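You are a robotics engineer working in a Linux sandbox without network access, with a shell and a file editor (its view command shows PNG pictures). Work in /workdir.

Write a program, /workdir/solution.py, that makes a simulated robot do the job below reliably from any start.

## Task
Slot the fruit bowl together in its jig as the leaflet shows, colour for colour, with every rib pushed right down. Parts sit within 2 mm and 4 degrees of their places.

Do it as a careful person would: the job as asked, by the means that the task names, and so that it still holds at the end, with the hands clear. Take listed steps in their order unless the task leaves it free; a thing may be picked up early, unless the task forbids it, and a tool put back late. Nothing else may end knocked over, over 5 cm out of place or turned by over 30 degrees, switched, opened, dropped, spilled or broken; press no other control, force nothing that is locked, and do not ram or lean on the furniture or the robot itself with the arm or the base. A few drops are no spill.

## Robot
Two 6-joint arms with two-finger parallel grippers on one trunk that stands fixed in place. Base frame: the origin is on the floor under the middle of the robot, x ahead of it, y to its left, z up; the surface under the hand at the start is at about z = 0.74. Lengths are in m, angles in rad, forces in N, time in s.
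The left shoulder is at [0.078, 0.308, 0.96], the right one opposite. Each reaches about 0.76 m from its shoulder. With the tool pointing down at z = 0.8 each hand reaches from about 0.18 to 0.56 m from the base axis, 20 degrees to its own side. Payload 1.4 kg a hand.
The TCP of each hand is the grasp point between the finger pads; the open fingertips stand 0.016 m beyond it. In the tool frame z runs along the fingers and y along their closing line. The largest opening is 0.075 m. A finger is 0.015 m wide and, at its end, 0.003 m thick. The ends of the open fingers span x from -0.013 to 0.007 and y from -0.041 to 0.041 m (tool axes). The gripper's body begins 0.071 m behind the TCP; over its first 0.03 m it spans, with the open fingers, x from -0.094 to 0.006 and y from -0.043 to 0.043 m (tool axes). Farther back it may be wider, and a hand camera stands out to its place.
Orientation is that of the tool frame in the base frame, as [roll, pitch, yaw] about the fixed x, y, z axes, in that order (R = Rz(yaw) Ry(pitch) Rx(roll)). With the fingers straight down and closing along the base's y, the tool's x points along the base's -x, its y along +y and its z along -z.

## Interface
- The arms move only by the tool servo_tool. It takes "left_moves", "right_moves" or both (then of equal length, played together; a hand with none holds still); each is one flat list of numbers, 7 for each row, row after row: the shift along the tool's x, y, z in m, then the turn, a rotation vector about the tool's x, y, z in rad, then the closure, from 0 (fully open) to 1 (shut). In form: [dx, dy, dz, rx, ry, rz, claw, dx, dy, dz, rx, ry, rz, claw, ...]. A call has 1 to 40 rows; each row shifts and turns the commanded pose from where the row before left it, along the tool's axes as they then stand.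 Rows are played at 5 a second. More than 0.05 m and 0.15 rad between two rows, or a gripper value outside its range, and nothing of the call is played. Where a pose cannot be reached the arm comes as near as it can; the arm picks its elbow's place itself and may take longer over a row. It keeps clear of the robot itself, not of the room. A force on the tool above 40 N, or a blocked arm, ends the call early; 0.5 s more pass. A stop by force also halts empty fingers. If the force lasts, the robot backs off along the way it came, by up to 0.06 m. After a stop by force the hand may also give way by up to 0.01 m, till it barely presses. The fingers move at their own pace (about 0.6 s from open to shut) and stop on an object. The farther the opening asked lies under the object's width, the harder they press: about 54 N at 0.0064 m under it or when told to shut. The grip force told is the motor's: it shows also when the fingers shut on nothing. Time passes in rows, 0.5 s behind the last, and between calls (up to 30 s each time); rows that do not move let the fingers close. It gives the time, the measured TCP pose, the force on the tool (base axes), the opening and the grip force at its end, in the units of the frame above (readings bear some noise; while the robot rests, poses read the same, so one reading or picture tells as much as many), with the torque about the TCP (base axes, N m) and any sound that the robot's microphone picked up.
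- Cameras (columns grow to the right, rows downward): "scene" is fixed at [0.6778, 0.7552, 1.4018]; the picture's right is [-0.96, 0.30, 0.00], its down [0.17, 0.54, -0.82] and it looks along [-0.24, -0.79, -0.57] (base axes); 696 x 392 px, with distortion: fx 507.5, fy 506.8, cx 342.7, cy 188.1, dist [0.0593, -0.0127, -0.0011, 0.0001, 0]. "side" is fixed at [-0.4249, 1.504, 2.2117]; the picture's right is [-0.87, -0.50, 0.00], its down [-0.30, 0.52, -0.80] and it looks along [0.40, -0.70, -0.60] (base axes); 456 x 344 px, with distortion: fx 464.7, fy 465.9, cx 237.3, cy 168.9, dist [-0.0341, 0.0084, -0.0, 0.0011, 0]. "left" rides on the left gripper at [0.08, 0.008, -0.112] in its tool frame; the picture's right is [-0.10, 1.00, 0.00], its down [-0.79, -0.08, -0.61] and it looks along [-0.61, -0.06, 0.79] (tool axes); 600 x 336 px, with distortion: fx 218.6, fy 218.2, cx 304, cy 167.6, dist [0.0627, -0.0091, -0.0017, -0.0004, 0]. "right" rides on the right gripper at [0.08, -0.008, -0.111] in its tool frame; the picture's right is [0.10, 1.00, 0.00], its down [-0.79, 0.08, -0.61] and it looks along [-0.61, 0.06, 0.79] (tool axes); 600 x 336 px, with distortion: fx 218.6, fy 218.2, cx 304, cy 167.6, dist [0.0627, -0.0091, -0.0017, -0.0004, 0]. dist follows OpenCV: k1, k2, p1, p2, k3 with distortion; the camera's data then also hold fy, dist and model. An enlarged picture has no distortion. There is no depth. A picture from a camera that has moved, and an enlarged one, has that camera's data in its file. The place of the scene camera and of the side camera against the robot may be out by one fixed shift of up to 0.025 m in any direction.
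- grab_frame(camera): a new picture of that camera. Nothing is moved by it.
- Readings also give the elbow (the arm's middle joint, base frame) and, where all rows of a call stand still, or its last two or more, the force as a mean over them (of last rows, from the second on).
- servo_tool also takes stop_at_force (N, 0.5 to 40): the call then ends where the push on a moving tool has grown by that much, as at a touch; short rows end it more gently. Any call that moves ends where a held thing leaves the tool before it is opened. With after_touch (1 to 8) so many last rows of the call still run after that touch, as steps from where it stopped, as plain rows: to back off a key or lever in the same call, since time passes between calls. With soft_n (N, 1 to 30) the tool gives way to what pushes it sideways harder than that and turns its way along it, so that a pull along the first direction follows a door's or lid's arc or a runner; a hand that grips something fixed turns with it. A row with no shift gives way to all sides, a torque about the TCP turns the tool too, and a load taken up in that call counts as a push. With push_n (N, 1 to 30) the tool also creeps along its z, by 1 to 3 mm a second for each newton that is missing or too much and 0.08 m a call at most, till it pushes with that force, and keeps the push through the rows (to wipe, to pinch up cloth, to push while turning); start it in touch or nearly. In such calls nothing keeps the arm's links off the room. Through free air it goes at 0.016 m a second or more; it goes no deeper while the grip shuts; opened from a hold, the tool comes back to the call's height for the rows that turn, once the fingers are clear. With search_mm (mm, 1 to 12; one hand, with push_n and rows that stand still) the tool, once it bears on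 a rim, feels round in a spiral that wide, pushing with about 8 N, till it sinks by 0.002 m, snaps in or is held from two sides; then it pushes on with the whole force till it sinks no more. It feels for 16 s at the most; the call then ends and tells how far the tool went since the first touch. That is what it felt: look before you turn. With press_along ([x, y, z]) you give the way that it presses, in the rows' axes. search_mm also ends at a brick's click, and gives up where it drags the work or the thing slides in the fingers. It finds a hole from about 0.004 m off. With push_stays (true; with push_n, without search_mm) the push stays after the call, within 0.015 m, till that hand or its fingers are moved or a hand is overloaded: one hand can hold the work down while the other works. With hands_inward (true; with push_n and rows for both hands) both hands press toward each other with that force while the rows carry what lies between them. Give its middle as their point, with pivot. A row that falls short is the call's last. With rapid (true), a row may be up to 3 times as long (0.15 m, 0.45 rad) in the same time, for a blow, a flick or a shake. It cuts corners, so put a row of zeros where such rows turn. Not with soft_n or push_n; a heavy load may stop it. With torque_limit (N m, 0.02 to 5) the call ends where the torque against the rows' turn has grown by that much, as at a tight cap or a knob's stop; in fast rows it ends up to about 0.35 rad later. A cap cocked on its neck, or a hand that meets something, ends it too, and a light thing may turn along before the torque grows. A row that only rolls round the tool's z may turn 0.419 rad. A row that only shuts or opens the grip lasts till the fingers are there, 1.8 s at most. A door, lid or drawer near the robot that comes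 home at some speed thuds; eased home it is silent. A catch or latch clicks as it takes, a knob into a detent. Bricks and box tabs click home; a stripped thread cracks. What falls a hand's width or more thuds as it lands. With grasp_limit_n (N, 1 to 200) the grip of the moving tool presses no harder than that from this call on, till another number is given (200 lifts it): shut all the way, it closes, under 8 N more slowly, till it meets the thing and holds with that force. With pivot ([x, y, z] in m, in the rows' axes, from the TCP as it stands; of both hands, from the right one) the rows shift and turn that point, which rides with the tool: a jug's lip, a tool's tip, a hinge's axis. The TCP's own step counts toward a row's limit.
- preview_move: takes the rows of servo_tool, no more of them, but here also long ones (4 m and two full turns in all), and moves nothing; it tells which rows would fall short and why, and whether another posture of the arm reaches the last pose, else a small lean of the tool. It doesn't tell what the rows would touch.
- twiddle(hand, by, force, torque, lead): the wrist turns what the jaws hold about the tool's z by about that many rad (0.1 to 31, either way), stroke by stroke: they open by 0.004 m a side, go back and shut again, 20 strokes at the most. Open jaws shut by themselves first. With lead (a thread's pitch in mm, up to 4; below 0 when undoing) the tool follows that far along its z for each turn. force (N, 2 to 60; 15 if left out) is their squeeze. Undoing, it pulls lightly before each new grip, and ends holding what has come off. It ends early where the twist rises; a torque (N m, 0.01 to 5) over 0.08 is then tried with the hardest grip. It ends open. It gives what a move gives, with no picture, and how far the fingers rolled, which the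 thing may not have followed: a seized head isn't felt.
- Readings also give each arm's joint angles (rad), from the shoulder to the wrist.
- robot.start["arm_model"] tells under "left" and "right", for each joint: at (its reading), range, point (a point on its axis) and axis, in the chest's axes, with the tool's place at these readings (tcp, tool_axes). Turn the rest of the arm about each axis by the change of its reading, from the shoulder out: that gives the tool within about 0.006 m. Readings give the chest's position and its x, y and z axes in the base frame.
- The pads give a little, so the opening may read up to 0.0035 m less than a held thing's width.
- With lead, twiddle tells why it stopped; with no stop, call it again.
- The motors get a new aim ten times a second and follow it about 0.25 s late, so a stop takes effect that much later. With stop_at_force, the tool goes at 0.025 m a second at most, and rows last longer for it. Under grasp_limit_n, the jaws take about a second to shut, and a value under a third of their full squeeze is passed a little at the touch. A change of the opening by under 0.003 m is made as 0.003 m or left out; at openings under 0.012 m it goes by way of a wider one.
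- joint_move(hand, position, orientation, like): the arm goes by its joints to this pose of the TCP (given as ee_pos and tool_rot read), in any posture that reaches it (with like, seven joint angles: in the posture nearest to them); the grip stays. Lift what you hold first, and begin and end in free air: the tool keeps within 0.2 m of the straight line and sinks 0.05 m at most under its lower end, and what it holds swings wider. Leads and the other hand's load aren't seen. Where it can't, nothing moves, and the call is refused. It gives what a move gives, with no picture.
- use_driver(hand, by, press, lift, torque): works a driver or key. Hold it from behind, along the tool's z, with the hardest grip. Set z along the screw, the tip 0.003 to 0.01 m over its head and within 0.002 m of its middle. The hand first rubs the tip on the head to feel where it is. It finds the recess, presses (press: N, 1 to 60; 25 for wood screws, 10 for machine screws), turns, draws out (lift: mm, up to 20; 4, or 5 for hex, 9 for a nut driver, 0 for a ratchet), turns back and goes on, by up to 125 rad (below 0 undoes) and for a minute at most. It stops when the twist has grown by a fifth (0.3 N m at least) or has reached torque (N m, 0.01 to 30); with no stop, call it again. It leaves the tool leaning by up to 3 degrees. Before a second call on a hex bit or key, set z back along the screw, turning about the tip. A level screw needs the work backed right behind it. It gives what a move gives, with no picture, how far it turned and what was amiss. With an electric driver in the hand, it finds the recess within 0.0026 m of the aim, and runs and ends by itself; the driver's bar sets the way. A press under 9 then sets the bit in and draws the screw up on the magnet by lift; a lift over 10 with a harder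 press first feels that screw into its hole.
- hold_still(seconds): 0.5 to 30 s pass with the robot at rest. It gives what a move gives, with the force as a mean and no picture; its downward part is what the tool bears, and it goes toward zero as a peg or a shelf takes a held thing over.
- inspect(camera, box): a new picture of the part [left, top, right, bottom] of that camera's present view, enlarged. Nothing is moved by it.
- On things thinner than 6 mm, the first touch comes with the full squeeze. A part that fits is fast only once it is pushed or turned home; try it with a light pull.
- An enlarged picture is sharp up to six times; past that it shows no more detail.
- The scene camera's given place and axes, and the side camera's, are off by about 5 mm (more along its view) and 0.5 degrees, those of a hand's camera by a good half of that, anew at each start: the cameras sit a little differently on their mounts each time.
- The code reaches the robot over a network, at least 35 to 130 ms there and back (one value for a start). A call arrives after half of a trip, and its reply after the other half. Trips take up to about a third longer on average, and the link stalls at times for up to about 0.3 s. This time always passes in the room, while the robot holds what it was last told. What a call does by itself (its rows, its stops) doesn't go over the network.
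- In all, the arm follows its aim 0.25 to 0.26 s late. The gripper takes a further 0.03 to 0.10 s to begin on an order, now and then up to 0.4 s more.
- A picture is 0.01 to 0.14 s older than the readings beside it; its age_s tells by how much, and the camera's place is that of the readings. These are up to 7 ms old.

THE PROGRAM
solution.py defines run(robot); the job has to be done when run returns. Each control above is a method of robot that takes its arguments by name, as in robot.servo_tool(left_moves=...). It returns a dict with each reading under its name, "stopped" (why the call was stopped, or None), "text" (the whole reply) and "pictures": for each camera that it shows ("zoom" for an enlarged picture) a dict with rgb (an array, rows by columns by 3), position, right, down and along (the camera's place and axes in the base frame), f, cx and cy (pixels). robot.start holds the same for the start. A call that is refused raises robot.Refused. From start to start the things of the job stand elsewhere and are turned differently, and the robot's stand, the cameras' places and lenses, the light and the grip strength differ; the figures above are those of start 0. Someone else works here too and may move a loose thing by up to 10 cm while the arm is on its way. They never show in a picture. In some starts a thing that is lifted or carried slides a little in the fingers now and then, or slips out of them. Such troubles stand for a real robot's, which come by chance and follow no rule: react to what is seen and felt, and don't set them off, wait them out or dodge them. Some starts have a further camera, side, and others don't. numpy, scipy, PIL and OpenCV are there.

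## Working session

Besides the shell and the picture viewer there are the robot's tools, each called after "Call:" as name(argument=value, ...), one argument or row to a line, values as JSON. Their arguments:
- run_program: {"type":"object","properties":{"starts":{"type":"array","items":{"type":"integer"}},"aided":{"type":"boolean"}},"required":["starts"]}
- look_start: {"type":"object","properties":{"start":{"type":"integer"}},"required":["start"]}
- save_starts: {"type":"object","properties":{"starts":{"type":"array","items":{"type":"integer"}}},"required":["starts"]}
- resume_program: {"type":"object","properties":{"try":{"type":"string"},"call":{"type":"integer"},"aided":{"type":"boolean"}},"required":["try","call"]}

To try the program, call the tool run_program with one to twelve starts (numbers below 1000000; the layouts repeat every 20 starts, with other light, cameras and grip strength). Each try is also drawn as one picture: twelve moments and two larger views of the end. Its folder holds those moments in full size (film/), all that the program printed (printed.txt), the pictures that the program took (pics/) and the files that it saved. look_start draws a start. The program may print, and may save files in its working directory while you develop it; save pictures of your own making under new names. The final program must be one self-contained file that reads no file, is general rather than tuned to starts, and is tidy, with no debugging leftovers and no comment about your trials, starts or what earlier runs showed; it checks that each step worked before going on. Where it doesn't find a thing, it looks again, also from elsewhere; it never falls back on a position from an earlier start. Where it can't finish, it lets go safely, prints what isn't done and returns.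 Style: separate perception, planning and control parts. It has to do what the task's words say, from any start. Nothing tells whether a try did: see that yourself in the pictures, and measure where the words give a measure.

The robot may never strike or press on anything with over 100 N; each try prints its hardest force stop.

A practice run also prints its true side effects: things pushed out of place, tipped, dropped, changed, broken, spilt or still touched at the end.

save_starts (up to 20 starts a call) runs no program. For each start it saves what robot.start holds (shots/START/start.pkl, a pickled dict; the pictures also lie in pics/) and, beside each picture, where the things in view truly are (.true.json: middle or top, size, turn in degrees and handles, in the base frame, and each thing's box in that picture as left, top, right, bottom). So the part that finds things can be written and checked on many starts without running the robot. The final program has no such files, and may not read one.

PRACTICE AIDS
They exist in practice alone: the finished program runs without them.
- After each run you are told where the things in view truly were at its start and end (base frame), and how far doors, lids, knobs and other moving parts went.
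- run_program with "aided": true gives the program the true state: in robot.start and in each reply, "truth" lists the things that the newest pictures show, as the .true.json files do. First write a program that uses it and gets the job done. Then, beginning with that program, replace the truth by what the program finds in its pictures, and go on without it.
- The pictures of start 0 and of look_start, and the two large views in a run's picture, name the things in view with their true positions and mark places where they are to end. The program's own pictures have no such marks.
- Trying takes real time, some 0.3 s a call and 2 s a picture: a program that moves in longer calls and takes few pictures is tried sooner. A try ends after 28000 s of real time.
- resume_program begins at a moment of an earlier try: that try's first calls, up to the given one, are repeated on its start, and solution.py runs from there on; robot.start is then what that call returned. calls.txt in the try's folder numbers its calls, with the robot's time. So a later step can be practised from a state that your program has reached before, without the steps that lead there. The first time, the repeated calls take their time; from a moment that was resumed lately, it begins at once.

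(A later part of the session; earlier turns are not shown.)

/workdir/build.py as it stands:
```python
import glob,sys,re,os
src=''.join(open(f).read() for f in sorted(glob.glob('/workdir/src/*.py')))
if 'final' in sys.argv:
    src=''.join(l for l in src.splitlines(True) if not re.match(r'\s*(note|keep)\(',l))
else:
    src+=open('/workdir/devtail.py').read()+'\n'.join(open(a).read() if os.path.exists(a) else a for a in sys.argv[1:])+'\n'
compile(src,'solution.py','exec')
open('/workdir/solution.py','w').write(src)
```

```bash
cd /workdir && python3 build.py final && wc -l src/*.py && cat src/h_job.py
```

```text
   131 src/a_head.py
   166 src/b_kit.py
   268 src/c_fit.py
   209 src/d_search.py
   145 src/e_chain.py
   207 src/e_scene.py
   420 src/f_plan.py
   144 src/g_control.py
   391 src/h_job.py
  2081 total
# ======================================================================================
# Control: the job
# ======================================================================================

class Job:
    # Where a hand watches from: heading inward and elevation (degrees), distance (mm).
    WATCH, WATCH_HANDOVER = (52, 36, 350), (40, 30, 330)
    VARIANTS = ((0, 0, 0), (-15, 6, 20), (15, 0, 40))
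    APPROACH = 45 * MM

    def __init__(self, robot):
        self.robot = robot
        self.arms = [Arm(robot, "left"), Arm(robot, "right")]
        self.arms[0].partner, self.arms[1].partner = self.arms[::-1]
        self.scene = Scene(self.arms)
        self.attempt, self.failed_picks = 0, []

    def holder(self):
        return next((arm for arm in self.arms if arm.rib), None)

    # ---- moving about and looking ----

    def obstacles(self, arm):
        return np.r_[self.scene.obstacles(arm.rib), arm.partner.body.points()]

    def go(self, arm, goal):
        """Takes a hand to a pose if it has a free way there; says if it had."""
        way = next(filter(arm.can_follow, itertools.islice(ways(arm, goal, self.obstacles(arm)), 8)), None)
        if way is not None:
            arm.follow(way)
        return way is not None

    def travel(self, arm, goal):
        """Takes a hand to a pose; an empty partner makes room if need be."""
        other = arm.partner
        if not (self.go(arm, goal) or not other.rib and self.go(other, rest_pose(other)) and self.go(arm, goal)):
            raise Trouble(f"the {arm.side} hand has no free way")

    def rest(self, arm):
        if np.linalg.norm(gap(arm.body.pose, rest_pose(arm))[:3]) > 30 * MM:
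            self.travel(arm, rest_pose(arm))

    def face(self, arm, viewpoint, target=None, normal=None):
        """Takes an empty hand to where its camera sees the target, or else the jig."""
        target = self.scene.jig.pose[:3, 3] if target is None else target
        goal = vantage(arm, target, self.obstacles(arm), *viewpoint, normal)
        if goal is None:
            raise Trouble(f"the {arm.side} hand has no place to look from")
        self.travel(arm, goal)
        if arm.opening < WIDEST:
            arm.set_opening(WIDEST)

    def look(self, arms, loose=(), focus=None, loaded=False):
        """Takes pictures with these hands and brings the scene up to date; gives the views and their fit."""
        views = [arm.view(None if arm.rib else focus) for arm in arms]
        pinches_before = {arm: arm.pinch() for arm in arms if arm.rib}
        fit = self.scene.fix(arms, views, loose, loaded)
        if fit is None:
            raise Trouble("the pictures don't show what was expected")
        for arm, before in pinches_before.items():
            if (np.abs(gap(before, arm.pinch())) > sigma(7, 6)).any():
                raise Trouble(f"the {arm.rib.pattern.name} slid in the {arm.side} hand")
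        return views, fit

    def bowl_focus(self, *extra):
        return np.concatenate([carry(self.scene.jig.pose, corners(self.scene.jig.solids[1:])), *extra])

    # ---- finding things ----

    def jig_sightings(self):
        """Gives the jig as one camera after another shows it, with the hands moved about in between."""
        for spot, inward in ((None, 0), ((0.18, 0.48, 1.0), 0), ((0.28, 0.27, 1.0), 40)):
            for arm in self.arms if spot else []:
                position = np.multiply(spot, (1, arm.outward, 1))
                arm.move(line(arm.body.pose, tool_pose(position, -inward * arm.outward * DEG, inward / 3 * DEG)))
            for camera in [name for name in ("scene", "side") if name in self.robot.start["pictures"]]:
                picture = self.robot.grab_frame(camera=camera)["pictures"][camera]
                yield find_jig(View(picture, Body(pose=camera_pose(picture))), sigma(12, 0.6))
            for arm in self.arms if inward else []:
                yield find_jig(arm.view(), sigma(10, 3))

    def calibrate(self, arm):
        """Looks at the jig from several sides; says if it was seen where it is thought to be."""
        seen = 0
        for viewpoint in ((55, 55, 420), (75, 45, 380), (45, 38, 400)):
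            with contextlib.suppress(Trouble):
                self.face(arm, viewpoint)
                seen += self.scene.orient(arm, arm.view())
        return seen >= 2

    def survey(self):
        scene = self.scene
        for scene.jig in filter(None, self.jig_sightings()):
            if all(self.calibrate(arm) for arm in self.arms):
                break
        else:
            raise Trouble("the jig was not found")
        for (aside, inward), arm in itertools.product(((250, 0), (280, 20), (190, -15), (380, 0)), self.arms):
            if len(scene.racks) < len(KINDS):
                target = scene.jig.pose[:3, 3] + np.array([-15, aside * arm.outward, 0]) * MM
                with contextlib.suppress(Trouble):
                    self.face(arm, (inward, 55, 380), target)
                    (view,), _ = self.look([arm])
                    scene.add_rack(view, target)
        if len(scene.racks) < len(KINDS):
            raise Trouble("the racks of ribs were not found")
        for arm in self.arms:
            self.face(arm, (25, 45, 400), scene.jig.pose[:3, 3] + Y * arm.outward * 90 * MM)
        self.look(self.arms, [(rack, flat(1.5, 0.3)) for rack in scene.racks.values()]
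                  + [(rib, sigma((3, 1, 0.2), (1.5, 0.2, 0.4))) for rib in scene.ribs])

    def stills(self, target, viewpoints, focus=None):
        """Views of the target by each hand in turn, which stay good after the hands have moved on."""
        stills = []
        for arm in self.arms:
            self.rest(arm.partner)
            for viewpoint in viewpoints:
                with contextlib.suppress(Trouble):
                    self.face(arm, viewpoint, target)
                    (view,), _ = self.look([arm], focus=focus)
                    stills.append(view.still([hand.body for hand in self.arms]))
        return stills

    def find_again(self, rib, seat):
        """Looks for a lost rib: first round where it was last, then all over the work place."""
        scene, views = self.scene, []
        slots = [rack.pose @ slot for rack in scene.racks.values() for slot in rack_slots(len(rack.solids) - 2)]
        hints = np.array([rib.pose, seat] + slots)
        for spot in [rib.middle(), *carry(scene.jig.pose, grid((-50, -200), (0, -300, 300), 0))]:
            views += self.stills(np.r_[spot[:2], TABLE_HEIGHT], ((5, 62, 360), (35, 45, 380), (70, 58, 360)))
            keep("stills", scene, views, rib)
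            if views and find_rib(views, scene.things(), rib, hints) > 0.4:
                views += self.stills(rib.middle(), ((25, 58, 320),), rib.points())
                support = Fit(views, scene.things() + [rib], [Belief(rib, sigma(3, 3))], (4, 3, 3)).support(rib)
                note("FOUND", rib.pattern.name, "%.2f" % support, gap(scene.jig.pose, rib.pose)[:3] / MM, Rotation.from_matrix(rib.pose[:3, :3]).as_euler("xyz", degrees=True))
                if support > 0.4:
                    rib.lost = False
                    return
        raise Hopeless(f"the {rib.pattern.name} is not to be found")

    # ---- handling a rib ----

    def close_in(self, arm, rib, grasp, lookers):
        """Slides the open fingers onto their hold and shuts them; backs off again if that doesn't work."""
        try:
            for back in (24 * MM, 0):
                goal = grasp.tool(rib.pose, back)
                arm.move_straight(goal)
                arm.settle(goal, sigma((1.5, 1.2, 1.5), 1.2), 4)
                self.look(lookers)
            error = gap(grasp.tool(rib.pose), arm.body.pose)
            arm.set_opening(0)
            note("grasp", arm.side, error / U6, "width", arm.width, span(rib.pattern, grasp.hold))
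            if abs(arm.width - span(rib.pattern, grasp.hold)) > (2 if by_faces(grasp.hold) else 5):
                raise Trouble(f"the {arm.side} hand missed the {rib.pattern.name}")
        except Trouble:
            arm.set_opening(grasp.opening)
            arm.move_straight(grasp.tool(rib.pose, self.APPROACH))
            rib.lost = not self.holder()
            raise
        arm.partner.rib = None
        arm.rib, arm.grip = rib, inv(grasp.hold @ nudge(error * (1, 0, 1, 0, 1, 0)) @ arm.calibration.mount())
        arm.update()

    def pick_up(self, rib, route):
        choice = route.best_pick(rib, self.failed_picks)
        if choice is None:
            rib.lost = True
            raise Trouble(f"the {rib.pattern.name} can't be taken hold of")
        arm, rib.pose, grasp = choice
        note("PICK", rib.pattern.name, arm.side, fingertip(grasp.hold) / MM, grasp.hold[:3, 2], grasp.opening, round(rotvec(grasp.righting[:3, :3])[0] / DEG), "tool", grasp.tool(rib.pose)[:3, 2])
        self.failed_picks.append((arm, grasp.tool(rib.pose)))
        self.rest(arm.partner)
        arm.set_opening(grasp.opening)
        self.travel(arm, grasp.tool(rib.pose, self.APPROACH))
        _, fit = self.look([arm], [(rib, sigma((1, 1, 0.3), (2, 0.3, 0.7)))])
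        note("presence %.2f" % fit.support(rib), np.array(fit.tally([rib])), gap(choice[1], rib.pose) / U6)
        if fit.belies([rib], None, 0.25):
            rib.lost = True
            raise Trouble(f"the {rib.pattern.name} is not where it was")
        self.close_in(arm, rib, grasp, [arm])
        if self.scene.row_of(rib) is None:
            arm.rise(30 * MM)
        self.failed_picks.pop()

    def hand_over(self, giver, place, hold):
        rib, taker, grasp = giver.rib, giver.partner, Grasp(hold, THICKNESS + HANDOVER_PLAY)
        note("HAND OVER", taker.side, fingertip(hold) / MM, gap(shift(*self.scene.jig.pose[:3, 3]), place) / U6)
        self.rest(taker)
        self.travel(giver, place @ giver.hold())
        self.face(taker, self.WATCH_HANDOVER, rib.middle() - Z * 40 * MM, rib.pose[:3, 1])
        self.look(self.arms)
        taker.set_opening(grasp.opening)
        self.travel(taker, grasp.tool(rib.pose, self.APPROACH))
        self.look(self.arms)
        away = inv(giver.hold()) @ backed(giver.hold(), 40 * MM)
        self.close_in(taker, rib, grasp, self.arms)
        giver.let_go(HANDOVER_PLAY)
        giver.move_straight(giver.body.pose @ away, free=False)
        self.rest(giver)

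    def put_down(self, arm):
        rib, goal = arm.rib, resting_place(arm, self.obstacles(arm))
        if goal is None:
            raise Trouble(f"there is no place to put the {rib.pattern.name} down")
        note("PUT DOWN", goal[:3, 3] / MM)
        self.travel(arm, raised(goal, 30 * MM))
        arm.move_straight(goal, 5, free=False)
        arm.let_go(PICK_PLAY)
        rib.lost = True
        arm.move_straight(arm.body.pose @ shift(z=-self.APPROACH), 8, free=False)

    def align(self, arm, goal, focus):
        """Brings the held rib to a pose close by, as both cameras show it; gives the error that is left."""
        tolerance = sigma((0.7, 0.6, 2.5), (1.2, 0.8, 0.3))
        for tries_left in range(4, -1, -1):
            self.look(self.arms, focus=focus)
            error = gap(goal, arm.rib.pose)
            note(" align", error / U6)
            if (np.abs(error) < (1.3 if tries_left > 1 else 2.2) * tolerance).all():
                return error
            if tries_left:
                arm.settle(goal, tolerance, 3)
        raise Trouble(f"the {arm.rib.pattern.name} does not come into line with its slots")

    def watch(self, arm, seat):
        """Has the other hand watch the held rib at a seat; gives the points that its pictures are to show."""
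        self.face(arm.partner, np.add(self.WATCH, self.VARIANTS[self.attempt % len(self.VARIANTS)]), seat[:3, 3], seat[:3, 1])
        focus = self.bowl_focus(arm.rib.points(seat), arm.rib.points(raised(seat, arm.rib.pattern.entry_heights()[0])))
        self.look(self.arms, focus=focus, loaded=stands_in(arm.rib, seat))
        return focus

    def draw_out(self, arm, row):
        """Lifts the held rib out of a row of slots. It is levelled first, since a cocked rib drags others along."""
        focus, error = self.watch(arm, row), gap(row, arm.rib.pose)
        note("DRAW OUT", error / U6)
        row, clear = row @ shift(x=error[0] * (abs(error[0]) > 4 * MM)), arm.rib.pattern.entry_heights()[0] + 5 * MM
        for height in np.arange(max(0, error[2]), clear, 15 * MM):
            arm.move_straight(raised(row, height) @ arm.hold(), 4, free=False)
            with contextlib.suppress(Trouble):
                self.align(arm, raised(row, height), focus)
        arm.rise(30 * MM)

    def set_in(self, arm, seat, lean):
        """Lowers the held rib into its slots and lets go once it is seen to be in."""
        rib, pattern = arm.rib, arm.rib.pattern
        first, gate = pattern.entry_heights()
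        note("SET IN lean", lean / DEG, arm.calibration.posture(leaning(seat, gate, lean) @ arm.hold())[0] * 100)
        begun = stands_in(rib, seat)
        if not begun:
            self.travel(arm, leaning(seat, first + 25 * MM, lean) @ arm.hold())
        focus = self.watch(arm, seat)
        for attempt in range(int(begun), 4):
            for height in (first + 4 * MM, gate + 4 * MM)[attempt % 2:]:
                arm.move_straight(leaning(seat, height, lean) @ arm.hold(), 4 if attempt else 8, free=attempt == 0)
                error = self.align(arm, leaning(seat, height, lean), focus)
            # What is left of the error is kept: to reverse a joint on the way down would do more harm.
            kept = nudge(error * (1, 1, 0, 1, 0, 1)) @ arm.hold()
            low = max(release_height(pattern, seat @ arm.hold(), self.scene.obstacles(rib)), 3 * MM if lean else 0)
            way = way_in(pattern, seat, lean, low, rocking=attempt > 0)
            arm.move([pose @ kept for pose in way], 2 if attempt or pattern.blunt_height() else 4, free=False)
            self.look(self.arms, focus=focus, loaded=True)
            error = gap(seat, rib.pose)
            note("down", attempt, "low", round(low / MM), error / U6)
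            if error[2] + 0.05 * abs(error[4]) < pattern.safe_height():
                arm.play([(arm.aim + arm.q) / 2])
                arm.let_go(RELEASE_PLAY)
                self.scene.seats[rib] = seat
                arm.rise(35 * MM)
                return
        raise Trouble(f"the {pattern.name} does not go into its slots")

    def bring(self, rib, seat):
        """Takes the rib from where it is, in a hand or not, to its seat."""
        route = Route(self.arms, rib.pattern, seat, self.scene.jig, self.scene.obstacles(rib))
        if not self.holder():
            self.pick_up(rib, route)
        for _ in range(4):
            arm = self.holder()
            action, *details = route.next_step(arm, arm.hold())
            row = self.scene.row_of(rib)
            if row is not None and not (action == "set in" and np.allclose(row, details[0])):
                self.draw_out(arm, row)
            if action == "set in":
                return self.set_in(arm, *details)
            if action is None:
                break
            self.hand_over(arm, *details)
        self.put_down(self.holder())
        raise Trouble(f"no hold on the {rib.pattern.name} led to its seat")

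    def press(self, rib):
        """Pushes a rib that stands proud down with shut fingertips."""
        choice = pressing_pose(self.arms, rib, self.scene.obstacles(rib))
        if choice is None:
            raise Trouble(f"the {rib.pattern.name} can't be pressed")
        arm, tool = choice
        touch = carry(inv(rib.pose), fingertip(tool))
        depth = min(fingertip(tool)[2] - self.scene.seats[rib][2, 3] - touch[2], 15 * MM) + 12 * MM
        note("PRESS", rib.pattern.name, arm.side, touch / MM, depth / MM)
        self.rest(arm.partner)
        self.travel(arm, raised(tool, 30 * MM))
        arm.set_opening(0)
        arm.move_straight(raised(tool, 8 * MM))
        for _ in range(2):
            self.look([arm])
            arm.settle(raised(tool, 8 * MM), sigma((2, 0.8, 2), 1.5), 3)
        arm.move_straight(raised(tool, -depth), 3, free=False)
        arm.move_straight(raised(tool, 30 * MM), 8, free=False)

    def check_bowl(self, in_view=False):
        """Sees that the ribs set in so far are right down, pressing if need be; gives those that aren't."""
        seats = self.scene.seats
        for presses_left in (3, 2, 1, 0):
            for arm in [] if in_view else self.arms:
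                self.face(arm, self.WATCH)
            focus = self.bowl_focus(*(rib.points(seat) for rib, seat in seats.items()))
            strays = self.scene.strays([arm.view(focus) for arm in self.arms])
            if strays is None:
                raise Trouble("the bowl is not seen")
            proud = [rib for rib, support in strays.items() if support > 0.3 and is_in_slots(rib, seats[rib])]
            if not presses_left or not strays or not (proud or in_view):
                return list(strays)
            if not in_view:
                self.press(proud[0])
            in_view = False

    def get_clear(self):
        """Takes empty hands aside."""
        for arm in self.arms:
            if not arm.rib:
                if arm.opening == 0:
                    arm.let_go(RELEASE_PLAY)
                self.rest(arm)

    def fit_rib(self, pattern, seat):
        scene, self.failed_picks = self.scene, []
        rib = next(rib for rib in scene.ribs if rib.pattern is pattern and rib not in scene.seats)
        for self.attempt in range(12):
            keep("mark", scene)
            try:
                if self.attempt:
                    self.get_clear()
                if rib.lost:
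                    self.find_again(rib, seat)
                    if is_in_slots(rib, seat):
                        scene.seats[rib] = seat
                placed = rib in scene.seats
                if not placed:
                    self.bring(rib, seat)
                if rib not in self.check_bowl(in_view=not placed):
                    return
                del scene.seats[rib]
                rib.lost = True
                raise Trouble(f"the {pattern.name} is not right down")
            except Trouble as trouble:
                print(f"Trying again: {trouble}.")
                note("TROUBLE", trouble)
        raise Hopeless(f"the {pattern.name} could not be fitted")

    def assemble(self):
        self.survey()
        for pattern in PATTERNS:
            for seat in pattern.seats():
                self.fit_rib(pattern, self.scene.jig.pose @ seat)
        strays = self.check_bowl()
        if strays:
            raise Trouble("not right down: " + ", ".join(rib.pattern.name for rib in strays))

    def withdraw(self):
        """Puts down what a hand still holds, and takes both hands aside."""
        with contextlib.suppress(Trouble, self.robot.Refused):
            arm = self.holder()
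            if arm and self.scene.row_of(arm.rib) is not None:
                arm.let_go(RELEASE_PLAY)
            elif arm:
                self.put_down(arm)
        for arm in self.arms if self.scene.jig else []:
            with contextlib.suppress(Trouble, self.robot.Refused):
                self.rest(arm)


def run(robot):
    job = Job(robot)
    try:
        job.assemble()
        print("The bowl is together, with every rib right down.")
    except (Trouble, Hopeless, robot.Refused) as trouble:
        total = sum(len(pattern.seats()) for pattern in PATTERNS)
        print(f"The bowl is not finished: {trouble}. {len(job.scene.seats)} of its {total} ribs are set in.")
    job.withdraw()
```

```bash
cd /workdir && cat src/g_control.py && cat build.py devtail.py
```

```text
# ======================================================================================
# Control: one arm
# ======================================================================================

class Trouble(Exception):
    """A step did not work."""


class Hopeless(Exception):
    """A step did not work, and to try again would not help."""


class Arm(Hand):
    """Moves one hand to true poses, making up for the friction in its soft joints."""

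    LAG = np.array([4.5, 15, 9, 7, 9, 7]) * 1e-3

    def __init__(self, robot, side):
        super().__init__(robot.start, side)
        self.robot = robot
        self.lag = np.array([-self.LAG, self.LAG])
        self.take_aim()

    def take_aim(self):
        """Makes the commanded pose a known one: the pose that the hand has."""
        self.aim = self.q
        with contextlib.suppress(self.robot.Refused):
            self.read(self.robot.joint_move(hand=self.side, position=list(self.reading[0]),
                                            orientation=list(self.reading[1]), like=list(self.angles)))
        self.update()

    def rows(self, poses):
        return np.c_[gap(poses[:-1], poses[1:]), np.full(len(poses) - 1, 1 - self.opening / WIDEST)]

    def can_follow(self, postures):
        """Asks the robot whether the arm would get through these postures without meeting itself or the other."""
        some = postures[np.linspace(0, len(postures) - 1, min(len(postures), 36)).astype(int)]
        rows = self.rows(self.chain.forward(np.r_[[self.aim], some]))
        try:
            return "fall short" not in self.robot.preview_move(**{f"{self.side}_moves": rows.ravel().tolist()})["text"]
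        except self.robot.Refused:
            return False

    def play(self, aims):
        """Commands these postures, one a row."""
        poses = [self.chain.forward(self.aim)]
        for pose in self.chain.forward(np.array(aims)):
            poses += line(poses[-1], pose, 45, 8)
        rows = self.rows(np.array(poses))
        for part in np.array_split(rows, (len(rows) + 39) // 40):
            reply = self.robot.servo_tool(**{f"{self.side}_moves": part.ravel().tolist()})
            fault = reply["stopped"] or ("out of reach" in reply["text"] and "the pose is out of reach")
            if fault:
                break
        self.aim = aims[-1]
        for arm in (self, self.partner):
            arm.read(reply)
            arm.update()
            if fault:
                arm.take_aim()
        keep("play", self, reply)
        for arm in (self, self.partner):
            if arm.rib and arm.width <= THICKNESS / 2:
                rib, arm.rib = arm.rib, None
                rib.lost = True
                raise Trouble(f"the {rib.pattern.name} slipped out of the {arm.side} hand")
        if fault:
            raise Trouble(f"the {self.side} arm's move ended early ({fault})")

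    def set_opening(self, opening):
        self.opening = min(opening, WIDEST)
        self.play([self.aim] * 2)

    def let_go(self, play):
        self.rib = None
        self.set_opening(self.width + play)

    def follow(self, postures, speed=25, free=True):
        """Goes through these postures, gently at both ends, at up to `speed` mm a row."""
        path = np.r_[[self.q], postures]
        poses = self.chain.forward(path)
        length = np.r_[0, np.cumsum(np.linalg.norm(gap(poses[:-1], poses[1:]) * (1, 1, 1, 0.2, 0.2, 0.2), axis=1))]
        pace = np.linspace(0, 1, int(1.5 * length[-1] / (speed * MM)) + 3)
        stations = length[-1] * pace ** 2 * (3 - 2 * pace)
        path = np.transpose([np.interp(stations, length, angles) for angles in path.T])
        lead, swing = np.clip(self.aim - self.q, *self.lag), self.lag[1] - self.lag[0]
        stroke, aims = np.zeros(6), []
        for before, q in zip(path, path[1:]):
            lead = np.clip(lead + swing * (q - before) / 0.002, *self.lag)
            stroke = np.clip(stroke + (q - before) / 0.004, -1, 1)
            aims.append(q + lead)
            self.calibration.moved(before)
        self.play(aims)
        if free:
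            self.learn_lag(np.where(np.abs(stroke) == 1, stroke, 0))

    def move(self, tools, speed=25, free=True):
        """Goes through these true tool poses."""
        self.follow(self.calibration.posture(np.array(tools))[0], speed, free)

    def move_straight(self, tool, speed=12, free=True):
        self.move(line(self.body.pose, tool, 5), speed, free)

    def rise(self, height):
        self.move_straight(raised(self.body.pose, height), 15, free=False)

    def learn_lag(self, sense):
        for joint in np.flatnonzero(sense):
            way = int(sense[joint] > 0)
            seen = np.clip(sense[joint] * (self.aim - self.q)[joint], 0, 2.2 * self.LAG[joint])
            self.lag[way, joint] += 0.3 * (sense[joint] * seen - self.lag[way, joint])

    def settle(self, goal, tolerance, tries):
        """Brings the held rib, or else the tool, toward a pose close by, till it is within the tolerance."""
        attached = inv(self.hold()) if self.rib else np.eye(4)
        for _ in range(tries):
            error = gap(self.body.pose @ attached, goal)
            note("  settle", self.side, error / U6)
            if (np.abs(error) < tolerance).all():
                return
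            turns = correction(self.chain.jacobian(self.q, attached)[1], error, tolerance)
            sense = np.where(np.abs(turns) > 4e-4, np.sign(turns), 0)
            play = self.calibration.play + sense * self.calibration.BACKLASH
            lead = np.clip(sense * (self.aim - self.q), np.abs(self.lag[(sense > 0).astype(int), range(6)]), 3 * self.LAG)
            aim = np.where(sense == 0, (self.q + self.lag.mean(0) + self.aim) / 2, self.q + turns + play + sense * lead)
            self.play([(aim + self.aim) / 2, aim])

    def view(self, focus=None):
        """A picture of the hand's camera, enlarged round the points `focus` if they are given."""
        if focus is None:
            picture = self.robot.grab_frame(camera=self.side)["pictures"][self.side]
        else:
            size = np.array(self.camera["rgb"].shape[1::-1])
            seen = carry(inv(self.eye.pose), focus)
            pixels = seen[:, :2] / np.maximum(seen[:, 2:], NEAR) * self.camera["f"] + (self.camera["cx"], self.camera["cy"])
            extent = size * np.clip(((pixels.max(0) - pixels.min(0) + 16) / size).max(), 0.25, 0.9)
            low = np.clip((pixels.max(0) + pixels.min(0) - extent) / 2, 0, size - extent)
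            box = np.r_[low, low + extent].round().astype(int).tolist()
            picture = self.robot.inspect(camera=self.side, box=box)["pictures"]["zoom"]
        self.q = self.chain.posture(camera_pose(picture) @ inv(self.calibration.told_mount), self.q)
        self.update()
        return View(picture, self.eye, picture["f"] / self.camera["f"])


import glob,sys,re,os
src=''.join(open(f).read() for f in sorted(glob.glob('/workdir/src/*.py')))
if 'final' in sys.argv:
    src=''.join(l for l in src.splitlines(True) if not re.match(r'\s*(note|keep)\(',l))
else:
    src+=open('/workdir/devtail.py').read()+'\n'.join(open(a).read() if os.path.exists(a) else a for a in sys.argv[1:])+'\n'
compile(src,'solution.py','exec')
open('/workdir/solution.py','w').write(src)

# ---- development only ----
import pickle as _pk, time as _time, traceback as _tb, json as _js
np.set_printoptions(precision=1,suppress=True,linewidth=220,floatmode='fixed')
U6=sigma(1,1)
_LOG=[];_N=dict(call=0,pics=0,t0=_time.time(),wait=0.0)
RESUME=None
def note(*a):
    with open('log.txt','a') as f: print('%4d'%_N['call'],*[np.round(x,2).tolist() if isinstance(x,np.ndarray) and x.size and np.abs(x).max()<1.01 and len(x)<6 else x for x in a],file=f)
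def _overlay(view,m,sc):
    im=np.clip(view.rgb,0,255).astype(np.uint8)[:,:,::-1].copy()
    for p,s in zip(np.round(m.pixels).astype(int),sc): im[p[1],p[0]]=(0,255,0) if s>0.4 else (255,0,255)
    return im
def _state(job):
    A=job.hands
    return dict(call=_N['call'],eyes={m.side:m.eye.pose for m in A},q={m.side:m.q for m in A},aim={m.side:m.aim for m in A},play={m.side:m.calibration.play for m in A},
            state={m.side:m.calibration.state.copy() for m in A},cov={m.side:m.calibration.covariance.astype(np.float32) for m in A},lag={m.side:m.lag.copy() for m in A},
            opening={m.side:m.opening for m in A},held={m.side:job.ribs.index(m.rib) if m.rib else None for m in A},
            ribs=[(r.pattern.name,r.pose) for r in job.ribs],lost=[r.lost for r in job.ribs],width={m.side:m.width for m in A},jig=job.jig.pose if job.jig else None,racks={k:r.pose for k,r in job.racks.items()},seated={job.ribs.index(r):s for r,s in job.seats.items()})
def keep(tag,*a):
    if tag=='play':
        arm,r=a;_LOG.append(dict(tag=tag,call=_N['call'],side=arm.side,q=arm.q,aim=arm.aim,angles=arm.angles,F=r[arm.side+'_ft_force'],tq=r[arm.side+'_wrist_torque'],w=arm.width,opening=arm.opening,t=r['t']))
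    if tag in('before','after','mark'): _LOG.append(dict(_state(a[0]),tag=tag))
    if tag=='stills':
        _pk.dump((_state(a[0]),a[0].ribs.index(a[2]),[dict(rgb=np.clip(v.rgb.round(),0,255).astype(np.uint8),valid=np.packbits(v.valid),eye=v.eye.pose,focal=v.focal,centre=v.centre,zoom=v.zoom) for v in a[1]],_N.get('truth')),open('stills%04d.pkl'%_N['call'],'wb'))
    if tag=='after':
        fit=a[2];ims=[_overlay(m.view,m,s) for m,s in zip(fit.marks,fit.scores)]
        ims=[cv2.copyMakeBorder(i,0,max(j.shape[0] for j in ims)-i.shape[0],0,0,0) for i in ims]
        if ims: cv2.imwrite('look%04d.jpg'%_N['call'],np.hstack(ims),[cv2.IMWRITE_JPEG_QUALITY,85])
class _Robot:
    def __init__(s,r): s._r=r;s.start=r.start;s.Refused=r.Refused
    def __getattr__(s,n):
        def f(**k):
            t=_time.time();r=getattr(s._r,n)(**k);_N['wait']+=_time.time()-t;_N['call']+=1;_N['pics']+=n in('grab_frame','inspect')
            if r.get('truth'): _N['truth']=r['truth']
            if n=='preview_move' and 'fall short' in r['text']: note('PREVIEW',r['text'][:300])
            if r.get('stopped'): note('STOPPED',r['stopped'])
            if n=='servo_tool':
                extra=[l for l in r['text'].split('\n') if not l.startswith(('t:','left_','right_','chest','left joints allow','right joints allow'))]
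                if extra: note('TEXT',extra)
            return r
        return f
def _restore(robot,folder,call):
    start,log=_pk.load(open(folder+'/log.pkl','rb'))
    start=dict(start,pictures={})
    for c in ('left','right','scene'):
        p=_js.load(open(f'{folder}/pics/000_{c}.json')) if 'pictures0' not in start else start['pictures0'][c]
        start['pictures'][c]=dict(p,rgb=np.zeros((336,600,3),np.uint8))
    class F:
        Refused=robot.Refused
        def joint_move(s,**k): return start
    f=F();f.start=start;job=Job(f);job.robot=robot;robot.start=start
    e=[e for e in log if e['tag']!='play' and e['call']<=call][-1]
    PN={p.name:p for p in PATTERNS}
    S=job.scene;R=e['racks'] if isinstance(e['racks'],dict) else dict(zip(KINDS,e['racks']))
    S.jig=Body(jig_solids(),e['jig']);S.racks={k:Body(rack_solids(6 if k=='long' else 7),p) for k,p in R.items()};S.ribs=[Rib(PN[n],p) for n,p in e['ribs']]
    S.seats={S.ribs[k]:s for k,s in e.get('seated',{}).items()}
    for r,l in zip(S.ribs,e.get('lost',[])): r.lost=l
    for m in job.arms:
        s=m.side;m.width=e['width'][s];m.robot=robot;c=m.calibration
        m.q=c.q=e['q'][s];m.aim=e['aim'][s];c.play=e['play'][s];c.state=e['state'][s].copy();m.opening=e['opening'][s]
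        c.covariance=e['cov'][s].astype(float) if 'cov' in e else c.covariance*0.01
        if 'lag' in e: m.lag=e['lag'][s].copy()
        if e['held'][s] is not None: m.rib=S.ribs[e['held'][s]];m.grip=inv(e['eyes'][s])@m.rib.pose
        for p in log:
            if p['tag']=='play' and p['side']==s and e['call']<p['call']<=call: m.q,m.aim,m.opening,m.width=p['q'],p['aim'],p['opening'],p['w'];m.update()
        m.update()
    _N['call']=call
    return job
_run=run
def run(robot):
    r=_Robot(robot)
    try:
        if RESUME: experiment(_restore(r,*RESUME))
        else: _run(r)
    except Exception: note(_tb.format_exc());print(_tb.format_exc()[-400:])
    note('real time',round(_time.time()-_N['t0']),'robot',round(_N['wait']),'pics',_N['pics'])
    st={k:v for k,v in r.start.items() if k!='pictures'};st['pictures0']={c:{k:v for k,v in p.items() if k!='rgb'} for c,p in r.start['pictures'].items()}
    _pk.dump((st,_LOG),open('log.pkl','wb'))
```

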